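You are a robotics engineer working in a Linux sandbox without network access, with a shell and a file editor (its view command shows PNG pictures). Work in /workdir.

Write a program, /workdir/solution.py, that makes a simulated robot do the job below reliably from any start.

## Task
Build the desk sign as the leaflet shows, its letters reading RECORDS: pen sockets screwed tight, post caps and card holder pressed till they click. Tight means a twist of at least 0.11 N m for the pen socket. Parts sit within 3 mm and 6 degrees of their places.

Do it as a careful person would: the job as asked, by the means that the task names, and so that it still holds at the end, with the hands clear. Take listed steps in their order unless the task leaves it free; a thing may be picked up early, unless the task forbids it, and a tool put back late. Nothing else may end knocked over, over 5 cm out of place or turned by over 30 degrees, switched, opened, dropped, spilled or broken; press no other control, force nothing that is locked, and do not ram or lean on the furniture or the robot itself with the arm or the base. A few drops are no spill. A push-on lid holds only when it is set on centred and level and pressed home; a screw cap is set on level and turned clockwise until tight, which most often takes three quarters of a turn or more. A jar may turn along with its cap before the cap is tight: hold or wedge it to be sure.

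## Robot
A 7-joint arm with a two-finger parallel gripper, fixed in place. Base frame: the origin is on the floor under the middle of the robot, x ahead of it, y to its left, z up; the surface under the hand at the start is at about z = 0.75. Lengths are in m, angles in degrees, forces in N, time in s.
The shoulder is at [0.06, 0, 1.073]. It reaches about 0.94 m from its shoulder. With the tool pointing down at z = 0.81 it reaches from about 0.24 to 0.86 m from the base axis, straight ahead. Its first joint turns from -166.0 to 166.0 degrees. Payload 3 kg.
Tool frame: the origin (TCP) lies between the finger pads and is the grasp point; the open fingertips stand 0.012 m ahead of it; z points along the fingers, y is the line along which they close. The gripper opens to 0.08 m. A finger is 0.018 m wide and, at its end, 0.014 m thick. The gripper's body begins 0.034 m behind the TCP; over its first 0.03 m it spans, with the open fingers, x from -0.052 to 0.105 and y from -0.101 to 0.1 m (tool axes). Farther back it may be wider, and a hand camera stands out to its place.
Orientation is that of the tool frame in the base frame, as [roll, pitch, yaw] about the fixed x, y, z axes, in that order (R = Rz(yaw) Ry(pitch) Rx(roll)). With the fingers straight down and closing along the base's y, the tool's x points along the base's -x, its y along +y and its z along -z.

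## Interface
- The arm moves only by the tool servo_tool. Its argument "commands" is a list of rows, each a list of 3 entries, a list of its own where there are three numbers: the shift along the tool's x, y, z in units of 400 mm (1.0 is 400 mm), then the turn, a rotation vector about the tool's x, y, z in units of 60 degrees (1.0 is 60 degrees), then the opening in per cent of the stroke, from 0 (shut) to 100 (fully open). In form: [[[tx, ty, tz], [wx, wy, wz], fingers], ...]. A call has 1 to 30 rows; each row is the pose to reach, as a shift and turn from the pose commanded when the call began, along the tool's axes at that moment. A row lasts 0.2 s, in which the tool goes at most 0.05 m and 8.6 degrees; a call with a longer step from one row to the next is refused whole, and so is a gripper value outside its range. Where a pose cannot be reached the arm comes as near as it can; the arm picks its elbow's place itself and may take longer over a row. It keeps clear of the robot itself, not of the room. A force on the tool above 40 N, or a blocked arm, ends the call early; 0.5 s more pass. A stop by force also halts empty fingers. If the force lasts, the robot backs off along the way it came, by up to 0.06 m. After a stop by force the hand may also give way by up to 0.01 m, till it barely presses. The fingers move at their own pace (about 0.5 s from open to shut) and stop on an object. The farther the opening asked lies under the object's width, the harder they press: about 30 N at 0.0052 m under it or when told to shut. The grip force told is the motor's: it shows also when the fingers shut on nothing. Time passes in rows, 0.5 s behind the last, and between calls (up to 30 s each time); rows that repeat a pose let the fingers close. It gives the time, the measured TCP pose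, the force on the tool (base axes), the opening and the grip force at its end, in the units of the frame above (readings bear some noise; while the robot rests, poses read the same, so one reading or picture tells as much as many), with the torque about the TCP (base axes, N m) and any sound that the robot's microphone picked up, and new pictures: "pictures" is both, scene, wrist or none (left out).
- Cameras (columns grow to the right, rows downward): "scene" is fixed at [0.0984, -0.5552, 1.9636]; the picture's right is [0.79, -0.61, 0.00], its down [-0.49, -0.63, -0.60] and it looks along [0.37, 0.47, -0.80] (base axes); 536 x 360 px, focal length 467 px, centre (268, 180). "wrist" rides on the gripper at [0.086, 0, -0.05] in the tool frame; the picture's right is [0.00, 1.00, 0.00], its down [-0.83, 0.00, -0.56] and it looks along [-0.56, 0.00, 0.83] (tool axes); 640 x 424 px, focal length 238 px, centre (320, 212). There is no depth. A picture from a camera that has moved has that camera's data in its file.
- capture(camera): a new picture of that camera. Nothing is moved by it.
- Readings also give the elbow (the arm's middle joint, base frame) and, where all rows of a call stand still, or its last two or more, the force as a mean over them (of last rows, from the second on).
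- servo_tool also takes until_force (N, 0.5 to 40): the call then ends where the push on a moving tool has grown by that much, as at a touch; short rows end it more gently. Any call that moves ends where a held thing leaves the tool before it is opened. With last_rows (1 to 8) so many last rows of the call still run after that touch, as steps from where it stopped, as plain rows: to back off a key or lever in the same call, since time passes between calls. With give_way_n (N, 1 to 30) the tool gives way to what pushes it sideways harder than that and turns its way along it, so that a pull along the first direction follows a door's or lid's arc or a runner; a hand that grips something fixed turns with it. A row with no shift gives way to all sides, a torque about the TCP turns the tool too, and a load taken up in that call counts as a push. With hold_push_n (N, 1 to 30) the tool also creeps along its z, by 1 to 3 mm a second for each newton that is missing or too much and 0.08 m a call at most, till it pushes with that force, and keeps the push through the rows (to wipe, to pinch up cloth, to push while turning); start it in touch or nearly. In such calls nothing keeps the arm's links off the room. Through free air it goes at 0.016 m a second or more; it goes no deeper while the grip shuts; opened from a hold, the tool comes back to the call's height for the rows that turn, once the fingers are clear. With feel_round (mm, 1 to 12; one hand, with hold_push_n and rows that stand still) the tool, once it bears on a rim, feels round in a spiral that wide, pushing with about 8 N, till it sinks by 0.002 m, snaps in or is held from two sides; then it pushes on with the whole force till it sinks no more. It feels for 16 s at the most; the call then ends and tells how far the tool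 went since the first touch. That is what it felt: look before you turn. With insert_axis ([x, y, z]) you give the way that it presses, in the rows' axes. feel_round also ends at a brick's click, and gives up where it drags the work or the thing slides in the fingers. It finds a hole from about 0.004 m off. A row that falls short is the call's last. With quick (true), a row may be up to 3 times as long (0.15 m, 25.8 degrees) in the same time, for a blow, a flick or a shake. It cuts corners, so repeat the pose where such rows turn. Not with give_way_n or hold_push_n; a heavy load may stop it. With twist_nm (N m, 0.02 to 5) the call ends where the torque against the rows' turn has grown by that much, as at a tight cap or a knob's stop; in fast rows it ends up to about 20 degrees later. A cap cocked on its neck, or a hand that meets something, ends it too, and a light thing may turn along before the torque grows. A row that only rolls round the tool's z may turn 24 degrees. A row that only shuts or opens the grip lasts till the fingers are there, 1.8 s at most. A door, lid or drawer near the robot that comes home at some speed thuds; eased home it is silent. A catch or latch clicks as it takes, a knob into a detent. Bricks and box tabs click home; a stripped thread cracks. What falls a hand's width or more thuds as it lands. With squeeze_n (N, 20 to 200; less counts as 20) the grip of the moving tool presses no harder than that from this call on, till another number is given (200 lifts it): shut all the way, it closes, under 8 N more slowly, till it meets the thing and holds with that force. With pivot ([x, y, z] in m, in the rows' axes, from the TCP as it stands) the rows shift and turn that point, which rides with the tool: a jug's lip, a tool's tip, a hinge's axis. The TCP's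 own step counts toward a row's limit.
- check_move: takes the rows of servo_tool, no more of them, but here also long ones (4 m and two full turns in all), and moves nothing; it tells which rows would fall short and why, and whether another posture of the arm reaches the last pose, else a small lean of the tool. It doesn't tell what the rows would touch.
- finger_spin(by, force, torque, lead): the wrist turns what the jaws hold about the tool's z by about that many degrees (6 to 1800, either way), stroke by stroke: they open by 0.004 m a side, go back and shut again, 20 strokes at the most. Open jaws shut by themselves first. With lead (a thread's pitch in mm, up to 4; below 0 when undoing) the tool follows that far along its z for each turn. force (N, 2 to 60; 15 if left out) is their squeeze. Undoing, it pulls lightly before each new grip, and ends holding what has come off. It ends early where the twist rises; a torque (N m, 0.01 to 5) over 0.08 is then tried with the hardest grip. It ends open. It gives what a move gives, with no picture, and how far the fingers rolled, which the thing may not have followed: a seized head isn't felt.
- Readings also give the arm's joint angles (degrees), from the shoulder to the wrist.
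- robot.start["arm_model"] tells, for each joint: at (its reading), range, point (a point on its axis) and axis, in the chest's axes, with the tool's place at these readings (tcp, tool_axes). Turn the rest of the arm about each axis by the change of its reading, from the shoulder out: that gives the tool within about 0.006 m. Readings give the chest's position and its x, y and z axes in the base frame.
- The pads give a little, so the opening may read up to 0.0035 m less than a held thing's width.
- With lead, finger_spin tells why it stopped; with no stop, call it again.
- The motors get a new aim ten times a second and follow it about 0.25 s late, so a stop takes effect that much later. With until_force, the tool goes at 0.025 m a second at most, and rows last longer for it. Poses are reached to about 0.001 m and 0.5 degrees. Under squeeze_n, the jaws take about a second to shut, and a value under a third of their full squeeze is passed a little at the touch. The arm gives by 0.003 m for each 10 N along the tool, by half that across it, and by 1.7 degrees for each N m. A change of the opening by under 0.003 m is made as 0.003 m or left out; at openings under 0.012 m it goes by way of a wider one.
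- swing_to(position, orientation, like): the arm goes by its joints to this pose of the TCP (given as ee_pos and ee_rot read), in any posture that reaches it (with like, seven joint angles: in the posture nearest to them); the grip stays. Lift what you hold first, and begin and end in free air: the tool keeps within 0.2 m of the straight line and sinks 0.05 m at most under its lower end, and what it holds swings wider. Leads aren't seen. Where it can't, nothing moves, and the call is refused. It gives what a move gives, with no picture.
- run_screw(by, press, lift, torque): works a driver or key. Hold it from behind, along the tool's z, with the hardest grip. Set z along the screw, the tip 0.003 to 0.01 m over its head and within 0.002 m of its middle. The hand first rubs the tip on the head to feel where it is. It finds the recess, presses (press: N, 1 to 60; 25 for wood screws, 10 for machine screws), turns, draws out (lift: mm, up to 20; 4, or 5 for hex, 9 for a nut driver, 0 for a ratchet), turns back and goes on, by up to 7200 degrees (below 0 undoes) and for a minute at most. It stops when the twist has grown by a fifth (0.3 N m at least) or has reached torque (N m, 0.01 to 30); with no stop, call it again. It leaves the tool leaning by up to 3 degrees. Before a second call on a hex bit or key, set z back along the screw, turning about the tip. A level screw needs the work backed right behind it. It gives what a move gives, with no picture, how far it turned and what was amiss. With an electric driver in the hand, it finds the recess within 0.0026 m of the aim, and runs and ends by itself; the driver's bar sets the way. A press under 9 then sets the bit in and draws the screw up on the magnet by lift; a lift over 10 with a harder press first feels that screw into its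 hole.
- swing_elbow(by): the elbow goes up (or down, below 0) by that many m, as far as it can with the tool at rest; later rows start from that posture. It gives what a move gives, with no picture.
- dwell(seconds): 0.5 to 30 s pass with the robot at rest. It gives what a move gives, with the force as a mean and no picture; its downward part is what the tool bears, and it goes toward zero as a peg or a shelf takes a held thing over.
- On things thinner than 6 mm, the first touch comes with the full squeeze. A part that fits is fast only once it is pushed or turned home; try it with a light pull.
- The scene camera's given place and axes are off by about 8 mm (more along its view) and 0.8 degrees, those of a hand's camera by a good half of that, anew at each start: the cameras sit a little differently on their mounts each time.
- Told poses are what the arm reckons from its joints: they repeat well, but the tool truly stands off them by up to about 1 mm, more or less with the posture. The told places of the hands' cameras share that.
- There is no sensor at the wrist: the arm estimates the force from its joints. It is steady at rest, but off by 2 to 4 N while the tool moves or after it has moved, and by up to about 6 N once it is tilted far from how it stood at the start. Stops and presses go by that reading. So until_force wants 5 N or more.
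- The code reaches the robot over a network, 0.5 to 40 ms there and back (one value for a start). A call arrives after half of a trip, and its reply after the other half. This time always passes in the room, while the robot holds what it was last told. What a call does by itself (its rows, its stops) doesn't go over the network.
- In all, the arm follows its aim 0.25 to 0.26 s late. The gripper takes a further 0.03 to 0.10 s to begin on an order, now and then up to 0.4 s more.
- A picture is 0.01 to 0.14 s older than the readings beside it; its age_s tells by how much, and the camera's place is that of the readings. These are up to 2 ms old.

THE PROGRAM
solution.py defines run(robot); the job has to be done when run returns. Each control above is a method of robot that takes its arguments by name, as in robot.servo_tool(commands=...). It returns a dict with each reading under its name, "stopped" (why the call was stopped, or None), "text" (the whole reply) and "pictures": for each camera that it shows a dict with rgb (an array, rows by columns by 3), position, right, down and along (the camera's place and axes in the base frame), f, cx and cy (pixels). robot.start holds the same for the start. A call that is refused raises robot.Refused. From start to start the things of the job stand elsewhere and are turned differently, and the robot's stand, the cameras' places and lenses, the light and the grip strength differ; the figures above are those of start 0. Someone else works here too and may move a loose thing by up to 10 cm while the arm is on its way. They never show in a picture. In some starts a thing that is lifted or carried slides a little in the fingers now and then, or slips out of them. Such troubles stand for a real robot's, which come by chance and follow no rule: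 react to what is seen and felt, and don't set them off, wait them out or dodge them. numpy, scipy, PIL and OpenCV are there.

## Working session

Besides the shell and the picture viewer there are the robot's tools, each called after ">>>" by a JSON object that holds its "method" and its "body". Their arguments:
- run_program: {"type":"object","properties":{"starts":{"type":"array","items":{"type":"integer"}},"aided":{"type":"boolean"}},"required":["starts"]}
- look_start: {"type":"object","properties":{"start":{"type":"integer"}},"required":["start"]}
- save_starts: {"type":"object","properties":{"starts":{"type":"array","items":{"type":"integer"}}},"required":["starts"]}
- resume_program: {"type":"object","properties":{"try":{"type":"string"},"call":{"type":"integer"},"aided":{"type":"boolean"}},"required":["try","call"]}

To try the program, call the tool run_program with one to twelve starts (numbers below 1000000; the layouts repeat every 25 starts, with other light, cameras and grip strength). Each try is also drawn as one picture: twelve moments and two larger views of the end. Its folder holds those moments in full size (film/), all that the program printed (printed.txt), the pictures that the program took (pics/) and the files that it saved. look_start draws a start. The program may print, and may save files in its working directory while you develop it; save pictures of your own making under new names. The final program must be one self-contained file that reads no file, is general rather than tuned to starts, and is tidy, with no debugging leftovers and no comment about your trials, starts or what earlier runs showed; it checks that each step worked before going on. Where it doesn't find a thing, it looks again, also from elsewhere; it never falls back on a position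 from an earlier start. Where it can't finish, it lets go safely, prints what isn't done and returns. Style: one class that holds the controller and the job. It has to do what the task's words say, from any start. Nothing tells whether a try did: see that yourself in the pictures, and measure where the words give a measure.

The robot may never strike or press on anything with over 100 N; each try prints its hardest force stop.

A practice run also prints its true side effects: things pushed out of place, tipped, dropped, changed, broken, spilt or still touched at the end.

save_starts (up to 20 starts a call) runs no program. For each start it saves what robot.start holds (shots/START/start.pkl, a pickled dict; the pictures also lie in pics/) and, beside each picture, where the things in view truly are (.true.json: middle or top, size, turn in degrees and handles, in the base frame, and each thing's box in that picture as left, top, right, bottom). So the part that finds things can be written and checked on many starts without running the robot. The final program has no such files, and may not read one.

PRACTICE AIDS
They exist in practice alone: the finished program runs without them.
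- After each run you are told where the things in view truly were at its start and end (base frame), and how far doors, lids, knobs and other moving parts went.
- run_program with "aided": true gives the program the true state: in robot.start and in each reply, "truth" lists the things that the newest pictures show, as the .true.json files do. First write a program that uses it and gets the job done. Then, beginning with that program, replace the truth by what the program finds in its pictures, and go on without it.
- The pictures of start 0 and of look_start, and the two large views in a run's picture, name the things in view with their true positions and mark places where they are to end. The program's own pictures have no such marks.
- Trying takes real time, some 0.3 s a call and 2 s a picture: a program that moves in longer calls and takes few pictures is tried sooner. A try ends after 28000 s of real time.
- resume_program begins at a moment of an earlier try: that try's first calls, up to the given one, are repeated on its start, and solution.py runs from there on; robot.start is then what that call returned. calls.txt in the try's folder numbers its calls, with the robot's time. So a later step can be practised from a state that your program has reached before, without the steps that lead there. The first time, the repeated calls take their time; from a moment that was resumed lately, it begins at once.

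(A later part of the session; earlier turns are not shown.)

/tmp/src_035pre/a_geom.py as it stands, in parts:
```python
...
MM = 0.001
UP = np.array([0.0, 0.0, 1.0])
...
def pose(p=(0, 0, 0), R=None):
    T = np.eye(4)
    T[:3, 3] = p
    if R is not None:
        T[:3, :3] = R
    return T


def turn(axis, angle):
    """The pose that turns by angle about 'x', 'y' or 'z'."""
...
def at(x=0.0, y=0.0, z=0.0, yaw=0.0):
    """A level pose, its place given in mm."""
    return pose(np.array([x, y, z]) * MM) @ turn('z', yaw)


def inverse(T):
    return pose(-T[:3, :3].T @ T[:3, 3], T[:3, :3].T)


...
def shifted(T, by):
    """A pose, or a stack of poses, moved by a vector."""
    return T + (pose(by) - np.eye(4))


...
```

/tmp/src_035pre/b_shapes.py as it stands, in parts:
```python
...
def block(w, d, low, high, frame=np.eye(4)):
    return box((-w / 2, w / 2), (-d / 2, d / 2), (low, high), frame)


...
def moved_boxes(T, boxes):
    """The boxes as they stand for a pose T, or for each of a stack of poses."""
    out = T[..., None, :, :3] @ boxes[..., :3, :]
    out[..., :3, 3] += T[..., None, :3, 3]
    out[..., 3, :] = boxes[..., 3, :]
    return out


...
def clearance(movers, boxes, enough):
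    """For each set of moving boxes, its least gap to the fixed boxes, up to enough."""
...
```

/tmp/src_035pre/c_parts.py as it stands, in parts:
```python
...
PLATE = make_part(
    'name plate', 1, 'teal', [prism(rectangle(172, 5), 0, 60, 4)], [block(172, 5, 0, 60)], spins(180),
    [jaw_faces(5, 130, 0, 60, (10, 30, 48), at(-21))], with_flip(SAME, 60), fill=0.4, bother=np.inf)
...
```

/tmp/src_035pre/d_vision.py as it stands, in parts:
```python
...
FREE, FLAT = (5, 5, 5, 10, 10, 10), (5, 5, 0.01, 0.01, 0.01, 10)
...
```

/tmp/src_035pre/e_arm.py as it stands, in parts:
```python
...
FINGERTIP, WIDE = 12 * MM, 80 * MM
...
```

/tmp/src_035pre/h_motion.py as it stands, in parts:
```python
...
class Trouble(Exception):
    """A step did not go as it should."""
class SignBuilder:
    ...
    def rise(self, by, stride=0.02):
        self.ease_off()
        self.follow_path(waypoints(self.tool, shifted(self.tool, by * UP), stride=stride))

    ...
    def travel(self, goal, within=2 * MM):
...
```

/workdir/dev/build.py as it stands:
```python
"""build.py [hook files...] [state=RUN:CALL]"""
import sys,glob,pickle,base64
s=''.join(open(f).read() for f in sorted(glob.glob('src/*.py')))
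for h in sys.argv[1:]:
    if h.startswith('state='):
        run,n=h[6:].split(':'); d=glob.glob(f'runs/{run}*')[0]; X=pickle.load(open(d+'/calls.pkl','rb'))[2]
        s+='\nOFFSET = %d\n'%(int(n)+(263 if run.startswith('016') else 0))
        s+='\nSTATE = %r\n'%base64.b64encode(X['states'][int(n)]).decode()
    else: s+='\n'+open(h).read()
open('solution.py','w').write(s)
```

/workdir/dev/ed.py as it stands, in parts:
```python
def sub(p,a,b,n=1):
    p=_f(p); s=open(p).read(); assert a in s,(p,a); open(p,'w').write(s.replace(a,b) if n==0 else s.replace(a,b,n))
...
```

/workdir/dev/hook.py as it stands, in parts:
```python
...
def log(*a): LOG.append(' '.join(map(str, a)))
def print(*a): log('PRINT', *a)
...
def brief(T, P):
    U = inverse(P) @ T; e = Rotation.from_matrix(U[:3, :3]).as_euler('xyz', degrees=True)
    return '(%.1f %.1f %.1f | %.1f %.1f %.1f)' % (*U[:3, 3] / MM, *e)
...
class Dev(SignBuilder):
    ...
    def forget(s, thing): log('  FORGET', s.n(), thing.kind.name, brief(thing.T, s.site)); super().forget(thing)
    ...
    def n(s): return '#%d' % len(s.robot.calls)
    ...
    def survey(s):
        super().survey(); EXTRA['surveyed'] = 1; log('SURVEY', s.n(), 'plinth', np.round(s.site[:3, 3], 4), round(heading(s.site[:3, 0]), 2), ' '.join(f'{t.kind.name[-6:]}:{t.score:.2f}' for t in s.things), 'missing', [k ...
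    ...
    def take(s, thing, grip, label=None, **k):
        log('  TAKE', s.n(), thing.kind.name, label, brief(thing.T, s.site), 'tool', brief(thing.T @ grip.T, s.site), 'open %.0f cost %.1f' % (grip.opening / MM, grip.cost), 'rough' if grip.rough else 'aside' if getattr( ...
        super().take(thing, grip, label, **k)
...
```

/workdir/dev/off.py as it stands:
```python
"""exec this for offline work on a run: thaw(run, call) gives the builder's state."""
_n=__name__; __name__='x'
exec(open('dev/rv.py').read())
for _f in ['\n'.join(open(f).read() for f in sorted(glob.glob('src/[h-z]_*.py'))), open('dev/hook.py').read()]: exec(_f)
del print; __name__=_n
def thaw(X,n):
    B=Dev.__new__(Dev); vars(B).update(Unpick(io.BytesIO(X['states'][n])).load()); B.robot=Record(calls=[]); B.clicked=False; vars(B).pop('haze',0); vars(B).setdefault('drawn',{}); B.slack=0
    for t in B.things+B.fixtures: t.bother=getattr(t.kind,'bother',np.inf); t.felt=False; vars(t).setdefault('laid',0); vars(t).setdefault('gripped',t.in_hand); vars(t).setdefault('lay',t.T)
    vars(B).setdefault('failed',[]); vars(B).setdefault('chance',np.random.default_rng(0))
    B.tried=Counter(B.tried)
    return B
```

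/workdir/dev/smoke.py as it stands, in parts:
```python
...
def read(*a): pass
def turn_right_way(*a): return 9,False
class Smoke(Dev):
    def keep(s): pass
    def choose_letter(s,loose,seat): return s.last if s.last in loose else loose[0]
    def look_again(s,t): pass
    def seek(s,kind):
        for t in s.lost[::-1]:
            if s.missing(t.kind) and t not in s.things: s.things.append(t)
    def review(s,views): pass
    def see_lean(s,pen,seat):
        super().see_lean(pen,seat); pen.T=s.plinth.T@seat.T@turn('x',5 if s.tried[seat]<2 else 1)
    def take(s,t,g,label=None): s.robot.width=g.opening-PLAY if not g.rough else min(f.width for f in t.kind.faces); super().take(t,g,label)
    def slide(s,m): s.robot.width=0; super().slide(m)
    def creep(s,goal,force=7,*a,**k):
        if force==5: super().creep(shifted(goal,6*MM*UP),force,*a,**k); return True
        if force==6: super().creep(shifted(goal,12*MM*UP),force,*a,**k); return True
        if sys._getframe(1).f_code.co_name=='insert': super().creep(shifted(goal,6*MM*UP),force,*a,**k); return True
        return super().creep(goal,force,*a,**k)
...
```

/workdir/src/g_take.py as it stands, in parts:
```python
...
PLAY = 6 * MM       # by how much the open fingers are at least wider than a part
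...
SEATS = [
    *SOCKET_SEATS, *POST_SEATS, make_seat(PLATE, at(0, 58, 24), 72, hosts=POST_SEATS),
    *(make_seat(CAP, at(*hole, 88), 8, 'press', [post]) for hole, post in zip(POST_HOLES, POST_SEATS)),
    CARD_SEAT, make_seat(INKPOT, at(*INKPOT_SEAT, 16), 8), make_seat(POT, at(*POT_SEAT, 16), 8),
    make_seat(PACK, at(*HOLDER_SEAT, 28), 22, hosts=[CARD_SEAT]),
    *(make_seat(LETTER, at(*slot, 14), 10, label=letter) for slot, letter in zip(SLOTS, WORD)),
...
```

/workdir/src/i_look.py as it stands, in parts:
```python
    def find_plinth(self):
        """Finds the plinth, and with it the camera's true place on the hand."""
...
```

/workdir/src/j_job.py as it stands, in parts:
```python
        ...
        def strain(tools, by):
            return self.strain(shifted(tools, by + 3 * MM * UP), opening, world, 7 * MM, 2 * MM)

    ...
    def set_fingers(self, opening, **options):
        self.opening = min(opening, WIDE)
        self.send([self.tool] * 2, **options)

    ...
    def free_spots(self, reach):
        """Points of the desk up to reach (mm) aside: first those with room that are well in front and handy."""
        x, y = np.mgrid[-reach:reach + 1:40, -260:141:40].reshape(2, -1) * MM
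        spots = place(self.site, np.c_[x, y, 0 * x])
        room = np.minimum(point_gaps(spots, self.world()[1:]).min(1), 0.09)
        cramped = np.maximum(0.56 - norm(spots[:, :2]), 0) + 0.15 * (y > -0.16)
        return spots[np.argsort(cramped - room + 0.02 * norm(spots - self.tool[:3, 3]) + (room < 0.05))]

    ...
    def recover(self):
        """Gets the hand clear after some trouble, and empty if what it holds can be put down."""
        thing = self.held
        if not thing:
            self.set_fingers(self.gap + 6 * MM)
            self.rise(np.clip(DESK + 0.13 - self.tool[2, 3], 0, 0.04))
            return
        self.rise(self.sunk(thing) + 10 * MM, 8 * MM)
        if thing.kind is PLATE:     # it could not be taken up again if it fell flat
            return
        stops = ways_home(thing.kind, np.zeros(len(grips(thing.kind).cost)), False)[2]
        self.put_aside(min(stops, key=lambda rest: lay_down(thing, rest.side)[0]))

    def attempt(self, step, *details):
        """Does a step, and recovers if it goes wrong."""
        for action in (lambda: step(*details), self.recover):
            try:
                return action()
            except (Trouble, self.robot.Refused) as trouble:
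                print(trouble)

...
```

```bash
cd /workdir && cat dev/ed.py dev/fin.py dev/ends.py; cat runs/036_start125/log.txt | cut -c1-200 | head -80
```

```text
def sub(p,a,b,n=1):
    p=_f(p); s=open(p).read(); assert a in s,(p,a); open(p,'w').write(s.replace(a,b) if n==0 else s.replace(a,b,n))
def cut(p,a,b,new):
    p=_f(p); s=open(p).read(); i=s.index(a); j=s.index(b,i) if b else len(s); open(p,'w').write(s[:i]+new+s[j:])
def _f(p):
    import glob
    return glob.glob(f'/workdir/src/{p}_*.py')[0] if len(p)==1 else '/workdir/'+p
"""fin.py RUN... : the closing look at the sign"""
exec(open('dev/off.py').read())
ims=[]
for r in sys.argv[1:]:
    start,calls,X=load_run(r); P=X['plinth']
    tr=[t for t in X['trace'] if t[1]=='plinth']; n=tr[-1][0]; P=tr[-1][2]
    def eye_of(k): return place(inverse(P),np.array(calls[k-1][2]['pictures']['wrist']['position']))
    ns=[k for k in range(max(n-60,20),len(calls)+1) if 'wrist' in calls[k-1][2]['pictures']]
    v=view_of(calls,min(ns[::-1],key=lambda k:round(norm(eye_of(k)-[0,-.13,.25])/.02)),X['mount'])
    eye=place(inverse(P),v.T[:3,3]); c=np.array([0,0,.05]); z=unit(c-eye); x=unit(np.cross(z,UP)); y=np.cross(z,x)
    u,w=np.meshgrid(np.linspace(-.78,.78,420),np.linspace(-.42,.48,242))
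    pts=place(P,eye+.25*(z+u[...,None]*x+w[...,None]*y))
    im=(255*(cv2.remap(v.rgb,project(v,pts).astype(np.float32),None,cv2.INTER_CUBIC)/255)**.7).astype(np.uint8)
    cv2.putText(im,r,(2,12),0,.45,(0,255,255)); ims.append(im)
sheet(ims,3)
"""ends.py FILE: lines 'start: x y x y ...' (mm; plinth, 7 letters, 2 posts, plate, red, blue, pot, pack, inkpot)"""
import sys,numpy as np
N=dict(plate=(0,58),red=(76,-6),blue=(130,-6),pot=(-126,-6),pack=(-51,-6),ink=(20,-6)); ALL=[]
for l in open(sys.argv[1]):
    s,v=l.split(':'); P=np.array(v.split(),float).reshape(-1,2); c=P[0]; let=P[1:8]
    fwd=P[10]-let.mean(0); y=fwd/np.linalg.norm(fwd); x=np.array([y[1],-y[0]])
    order=np.argsort(let@x); po=np.argsort(P[8:10]@x)
    A=np.vstack([[0,0],[0,0],[(40*k,-60) for k in range(-3,4)],[(-89.5,58),(89.5,58)],N['pot'],N['ink']]); Bp=np.vstack([c,c,let[order],P[8:10][po],P[13],P[15]])
    a,b=A-A.mean(0),Bp-Bp.mean(0); t=np.arctan2((a[:,0]*b[:,1]-a[:,1]*b[:,0]).sum(),(a*b).sum()); R=np.array([[np.cos(t),-np.sin(t)],[np.sin(t),np.cos(t)]])
    loc=lambda p:(p-Bp.mean(0))@R+A.mean(0)
    rest=np.linalg.norm(loc(Bp)-A,axis=1).max(); e={k:loc(P[10+i])-v for i,(k,v) in enumerate(N.items())}; ALL.append(list(e.values()))
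    print(s,'others<=%.1f'%rest,' '.join('%s %.1f(%.1f,%.1f)'%(k,np.linalg.norm(d),*d) for k,d in e.items() if k in('plate','red','blue','pack')))
print('mean',dict(zip(N,np.mean(ALL,0).round(1).tolist())),'sd',dict(zip(N,np.std(ALL,0).round(1).tolist())))
STEP #266 4 name plate  
   follow #275 plinth 0.66 [-0.9 -0.5 -0.0 | 0.0 -0.0 0.1]
   follow #275 tray 0.69 [0.3 0.1 -0.0 | 0.0 -0.0 0.1]
   follow #275 tray 0.00 [0.0 0.0 0.0 | 0.0 0.0 0.0]
  FORGET #275 letter (-351.4 150.1 -0.0 | -0.0 0.0 169.8)
  FOUND #275 name plate 0.86 (-329.2 81.4 16.5 | 90.0 0.0 169.0)
  FOUND #275 letter 0.84 (-347.8 160.6 -0.0 | -0.0 0.0 146.4)
  SEEK #275 name plate 1 -> 0
  STANDUP #275 (-329.3 82.9 16.5 | 90.0 -0.0 168.8) [ 1.4 -1.2]
  TAKE #275 post cap None (-217.6 29.7 14.0 | -0.0 0.0 166.5) tool (-217.6 29.7 33.0 | -180.0 -0.0 -13.5) open 31 cost 5.3 aside cpu 4
   refit #278 post cap 0.88 (-216.1 28.9 14.0 | -0.0 0.0 166.3) [1.5 -0.8 0.0 | -0.0 0.0 -0.2] [ 0.  -0.8]
     #280 servo_ until_for=9 z 33.2 F [2.7, 0.1, 3.1] gap 39.4  
   refit #281 post cap 0.85 (-216.1 29.0 14.0 | -0.0 0.0 166.3) [0.0 0.1 0.0 | 0.0 0.0 -0.1] [ 0.  -1.1]
     #283 servo_  z 44.6 F [2.0, -0.8, 2.8] gap 0.0 row 3: the held thing left the tool 
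  FORGET #283 post cap (-216.0 28.9 25.2 | 0.3 0.0 166.0)
PRINT the post cap slipped out
STEP #285 4 name plate  
  STANDUP #285 (-329.3 82.9 16.5 | 90.0 -0.0 168.8) [ 1.4 -1.2]
  TAKE #285 name plate None (-329.2 81.4 16.5 | 90.0 0.0 169.0) tool (-323.4 110.9 27.2 | -180.0 -0.0 -11.0) open 66 cost 2.4 aside cpu 4
   refit #288 name plate 0.55 (-328.9 81.6 16.5 | 90.0 0.0 169.0) [0.3 0.2 0.0 | -0.0 -0.0 -0.1] [ 1.8 -1.6]
     #290 servo_ until_for=9 z 27.4 F [1.2, 0.1, 3.5] gap 65.8  
   refit #291 name plate 0.46 (-328.9 82.1 16.5 | 90.0 0.0 169.2) [-0.2 0.4 0.0 | -0.0 -0.0 0.3] [ 2. -2.]
     #296 servo_ until_for=9 z 51.8 F [2.4, 1.5, 2.5] gap 59.2  
     #297 servo_ until_for=6 z 37.6 F [1.2, -0.1, 2.1] gap 59.2 row 18: touch 
   refit #300 name plate 0.80 (-195.1 -0.7 2.0 | 56.0 -0.0 89.9) [0.9 0.1 0.0 | -0.0 -0.0 -0.3] [ 2.2 -2.5]
STEP #300 4 name plate  
  STANDUP #300 (-195.5 0.2 2.1 | 56.0 0.0 89.7) [ 2.2 -2.5]
     #302 servo_ until_for=7 z 37.8 F [0.4, 0.7, 1.6] gap 46.4  
     #303 servo_ until_for=15 z 56.5 F [0.4, -0.2, 2.5] gap 43.8  
  SNAP #304
     #309 servo_ until_for=15 z 64.2 F [1.9, 1.7, 2.3] gap 4.3  
     #310 servo_ until_for=15 z 56.4 F [1.4, 0.9, 3.9] gap 4.6 row 12: touch 
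     #312 servo_ until_for=9 z 34.1 F [0.5, 0.6, 2.3] gap 12.5  
   hold #315 0.75 [-1.0 -0.2 -0.0 | -0.0 -0.5 0.2]
STEP #315 4 name plate  
  OVER #315
     #318 servo_ until_for=9 z 143.4 F [0.3, 0.1, 1.5] gap 4.9  
   hold #319 0.87 [0.1 0.3 0.4 | -0.1 0.2 -0.1]
   follow #319 plinth 0.74 [0.8 -0.1 -0.0 | -0.0 -0.0 -0.1]
   refit #319 post 0.90 (-88.7 57.6 8.0 | 0.0 -0.0 -1.0) [-0.3 -0.1 -0.0 | -0.0 -0.0 -1.2] [10.  -0.1]
   refit #319 post 0.86 (90.6 58.2 8.0 | -0.0 0.0 -179.8) [0.0 0.0 0.0 | 0.0 0.0 0.0] [ 7.8 -0.1]
   seat [-0.1 -0.0 -0.0 | 0.0 0.0 0.0]
     #322 servo_ until_for=7 z 89.9 F [2.2, 0.0, 1.0] gap 4.9  
     #323 servo_ until_for=7 z 57.7 F [0.8, -0.7, 4.2] gap 4.9 row 26: touch 
   inserted #323 [0.4 0.5 -0.5 | 0.0 -0.2 0.1]
   follow #327 plinth 0.68 [-0.3 0.2 -0.0 | -0.0 -0.0 0.0]
   refit #327 name plate 0.94 (0.7 58.2 24.0 | 0.0 -0.0 -0.1) [-0.0 0.1 -0.0 | 0.0 -0.0 -0.3] [ 2.2 -2.5]
   misfit 0.05
calls 327 cpu 5
```

```bash
cd /workdir && cp -r src /tmp/src_036 && python - <<'E'
exec(open('dev/ed.py').read())
sub('j',"# it could not be taken up again if it fell flat","# it is hard to take up again once it lies flat")
sub('dev/smoke.py',"def take(s,t,g,label=None): s.robot.width=g.opening-PLAY if not g.rough else min(f.width for f in t.kind.faces); super().take(t,g,label)","def take(s,t,g,label=None,**k): s.robot.width=g.opening-PLAY if not g.rough else min(f.width for f in t.kind.faces); super().take(t,g,label,**k)")
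E
cat > dev/x22.py <<'E'
LAID = []
def seat_held(s, seat):
    plate = s.held
    if plate.kind is not PLATE or LAID: return SignBuilder.seat_held(s, seat)
    rng = np.random.default_rng(int(abs(s.site[0, 3]) * 1e5))
    world, spots = s.world(), s.free_spots(400)[:60]
    lean = rng.choice([-22, 22])
    stands = np.array([pose(spots[rng.integers(60)]) @ turn('z', rng.uniform(-180, 180)) for _ in range(400)])
    tools = stands @ at(z=3) @ turn('x', lean) @ inverse(plate.in_hand)
    cost = s.strain(tools, WIDE, world) + np.arange(len(tools)) / 50
    cost[clearance(moved_boxes(stands, block(200, 130, 0, 60)), world[1:], 5 * MM) < 5 * MM] = np.inf
    tool = tools[cost.argmin()]
    log('  LAY', s.n(), lean, brief(stands[cost.argmin()], s.site), cost.min())
    s.travel(shifted(tool, .03 * UP)); s.creep(tool, 9, 3 * MM)
    LAID.append(1); s.held = None
    s.set_fingers(WIDE); s.rise(.08)
    s.forget(plate)
    raise Trouble('LAID FLAT')
Dev.seat_held = seat_held
def EXPERIMENT(B):
    B.find_plinth(); B.survey()
    for seat in SEATS[2:5]:
        for _ in range(15):
            if seat not in B.seated: B.attempt(B.work_on, seat)
    B.attempt(B.look_over); B.attempt(B.leave)
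    print('seated', [s.kind.name for s in B.seated])
E
python dev/build.py dev/hook.py && sed -n 1,40p dev/t7.py | cut -c1-220; OMP_NUM_THREADS=1 timeout 500 python dev/smoke.py 3 9
```

```text
# best possible margin of a straddling grip on the hard things, by kind of obstacle
_n2=__name__; __name__='y'
exec(open('dev/t6.py').read()); __name__=_n2
def scene2(s):
    if os.path.exists(f'v/state{s}.pkl'):
        return thaw({'states':{0:open(f'v/state{s}.pkl','rb').read()}},0)
    return scene(s)
def tools_of(t,P):
    c=middle(t); R=(Rotation.from_euler('z',P[:,:1],degrees=True)*Rotation.from_euler('x',P[:,2:3],degrees=True)*Rotation.from_euler('y',180-P[:,1:2],degrees=True)).as_matrix()
    T=np.tile(np.eye(4),(len(P),1,1)); T[:,:3,:3]=R; T[:,:3,3]=c-np.einsum('nij,nj->ni',R,np.c_[P[:,3],0*P[:,3],P[:,4]]*MM); return T
def margins(B,t,P,groups):
    T=tools_of(t,P); ax=np.abs(T[:,:3,1]@t.T[:3,2]); op=np.minimum(48*ax+22*np.sqrt(1-ax**2),(22+30*ax)/np.sqrt(1-ax**2+1e-6))*MM+PLAY
    fb=moved_boxes(T,finger_boxes(op)); hb=moved_boxes(T,HAND_BODY); out={}
    for n,g in groups.items():
        out['f:'+n]=clearance(fb,g,.02)/MM+3; out['b:'+n]=clearance(hb,g,.02)/MM
    q,sp=postures(B.arm,T); w=forward(B.arm,q)[0]; out['ik']=np.where(sp>-90,sp,-10-norm((w-T)[:,:3,3])/MM)
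    out['arm']=arm_clearance(B.arm,q,np.vstack(list(groups.values())))/MM
    return T,op,out
LO,HI=np.array([-999,-60,-20,-6,-4]),np.array([999,60,20,6,9])
def optimise(B,t,groups):
    r=np.random.default_rng(0); P=r.uniform([0,*LO[1:]],[360,*HI[1:]],(1500,5)); sc=np.array([20,12,8,4,4.])
    for it in range(7):
        T,op,m=margins(B,t,P,groups); v=np.min(list(m.values()),0); o=np.argsort(-v)
        if it==6: break
        el=P[o[:60 if it<3 else 15]]; P=np.vstack([el,np.clip(el[r.integers(len(el),size=600)]+r.normal(size=(600,5))*sc*.65**it,LO,HI)])
    k=o[0]; return v[k],P[k],op[k],{n:round(float(x[k]),0) for n,x in m.items() if x[k]<v[k]+2.5}
if __name__=='__main__':
  for s in map(int,sys.argv[1:]):
    B=scene2(s)
    for t in B.loose(SOCKET):
        p=place(inverse(B.site),middle(t))/MM
        if p[1]<60 or abs(t.T[2,2])>.9: continue
        sur=moved_boxes(B.site,SURROUNDINGS); lf=[f for f in B.fixtures if f.kind is LEAFLET]
        G={'desk':sur[:1],'keep':sur[1:],'leaf':boxes_of(*lf),'tray':boxes_of(*B.trays,B.plinth)}
        a=heading((inverse(B.site)@t.T)[:3,2])%180; tr=inverse(B.site)@B.trays[1].T; L=inverse(B.site)@lf[0].T
        print(s,'at %.0f %.0f %.0f axis %.0f r %.3f'%(*p,a,norm(middle(t)[:2]-B.arm.points[0][:2])),'tray %.0f %.0f %.0f'%(*tr[:2,3]/MM,heading(tr[:3,0])),'leaf %.0f %.0f %.0f'%(*L[:2,3]/MM,heading(L[:3,0])))
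        for name,more in (('bare',{}),('all',{o.kind.name+str(k):boxes_of(o) for k,o in enumerate(B.things) if o is not t and norm(middle(o)-middle(t))<.22})):
            v,P,op,m=optimise(B,t,{**G,**more}); print('     %s %.1f yaw %.0f tilt %.0f lean %.0f open %.0f'%(name,v,wrap(P[0]-heading(B.site[:3,0])),P[1],P[2],op/MM),m,flush=True)
            if v<0: break
3 26 takes 0 slides, 708 s moving, cpu 36: the sign is built
9 28 takes 4 slides, 819 s moving, cpu 71: the sign is built
```

```bash
cd /workdir && python dev/build.py dev/hook.py dev/x22.py && OMP_NUM_THREADS=1 timeout 500 python dev/smoke.py 3 ; grep -n "LAY" /tmp/smoke3.txt; tail -c 600 solution.py
```

```text
3 26 takes 0 slides, 708 s moving, cpu 32: the sign is built
.inf
    tool = tools[cost.argmin()]
    log('  LAY', s.n(), lean, brief(stands[cost.argmin()], s.site), cost.min())
    s.travel(shifted(tool, .03 * UP)); s.creep(tool, 9, 3 * MM)
    LAID.append(1); s.held = None
    s.set_fingers(WIDE); s.rise(.08)
    s.forget(plate)
    raise Trouble('LAID FLAT')
Dev.seat_held = seat_held
def EXPERIMENT(B):
    B.find_plinth(); B.survey()
    for seat in SEATS[2:5]:
        for _ in range(15):
            if seat not in B.seated: B.attempt(B.work_on, seat)
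    B.attempt(B.look_over); B.attempt(B.leave)
    print('seated', [s.kind.name for s in B.seated])
```

```bash
cd /workdir && cat dev/off.py | head -30 | cut -c1-200; cat dev/t6.py | head -12 | cut -c1-200; cat dev/base.py | head -20 | cut -c1-200
```

```text
"""exec this for offline work on a run: thaw(run, call) gives the builder's state."""
_n=__name__; __name__='x'
exec(open('dev/rv.py').read())
for _f in ['\n'.join(open(f).read() for f in sorted(glob.glob('src/[h-z]_*.py'))), open('dev/hook.py').read()]: exec(_f)
del print; __name__=_n
def thaw(X,n):
    B=Dev.__new__(Dev); vars(B).update(Unpick(io.BytesIO(X['states'][n])).load()); B.robot=Record(calls=[]); B.clicked=False; vars(B).pop('haze',0); vars(B).setdefault('drawn',{}); B.slack=0
    for t in B.things+B.fixtures: t.bother=getattr(t.kind,'bother',np.inf); t.felt=False; vars(t).setdefault('laid',0); vars(t).setdefault('gripped',t.in_hand); vars(t).setdefault('lay',t.T)
    vars(B).setdefault('failed',[]); vars(B).setdefault('chance',np.random.default_rng(0))
    B.tried=Counter(B.tried)
    return B
import sys,time,pickle
exec(open('dev/off.py').read())
import types; M=types.SimpleNamespace(**globals()); exec(open('dev/fake.py').read())
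import warnings; warnings.simplefilter('ignore')
def scene(s):
    B=SignBuilder(make(M,s)); c=pickle.load(open(f'v/things{s}.pkl','rb')); B.site=P=c['P']
    B.fixtures=[make_thing(k,T) for k,T in zip((PLINTH,LETTER_TRAY,FITTINGS_TRAY,LEAFLET),c['fx'])]; B.things=[make_thing(KIND[n],T,sc) for n,T,sc in c['things']]
    B.slack=0; B.plinth,B.trays=B.fixtures[0],B.fixtures[1:3]
    return B
def topmap(B,c,half=130,size=320,mark=None,extra=()):
    im=np.full((size,size,3),255,np.uint8); c=place(inverse(B.site),c)/MM
    bx=[(b,(200,200,200)) for b in B.blockers(*B.things)]+[(b,(255,0,0) if t is mark else (0,0,0)) for t in B.things for b in boxes_of(t)]+[(b,(0,160,0)) for b in extra]
import numpy as np, cv2, pickle, time
from scipy.spatial.transform import Rotation as Rot

def down(yaw, tilt=0.0, side=0.0):
    """tool pointing down; yaw = heading the camera looks to; tilt>0 swings the fingers towards that heading"""
    return (Rot.from_euler('z', yaw, degrees=True) * Rot.from_euler('y', -tilt, degrees=True) * Rot.from_euler('x', side, degrees=True)).as_matrix() @ np.diag([-1., 1., -1.])

class Arm:
    def __init__(s, robot):
        s.r = robot; s.last = robot.start
        s.p = np.array(robot.start['ee_pos'], float)
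        s.R = Rot.from_euler('xyz', robot.start['ee_rot'], degrees=True).as_matrix()
        s.g = 100.0
    def meas(s):
        return np.array(s.last['ee_pos'], float), Rot.from_euler('xyz', s.last['ee_rot'], degrees=True).as_matrix()
    def sync(s):
        s.p, s.R = s.meas()
    def go(s, p=None, R=None, g=None, step=0.045, ang=8.0, hold=0, **kw):
        p = s.p if p is None else np.array(p, float); R = s.R if R is None else R
        g = s.g if g is None else g
```

```bash
cd /workdir && sed "s|^class Smoke(Dev):|exec(open('dev/x22.py').read())\nclass Smoke(Dev):|" dev/smoke.py > /tmp/smoke22.py && OMP_NUM_THREADS=1 timeout 500 python /tmp/smoke22.py 3 ; grep -n "LAY" /tmp/smoke3.txt
```

```text
3 27 takes 0 slides, 747 s moving, cpu 37: LAID FLAT; the sign is built
73:  LAY #120 22 (-80.0 -220.0 0.0 | 0.0 -0.0 168.0) 0.5541383497009146
```

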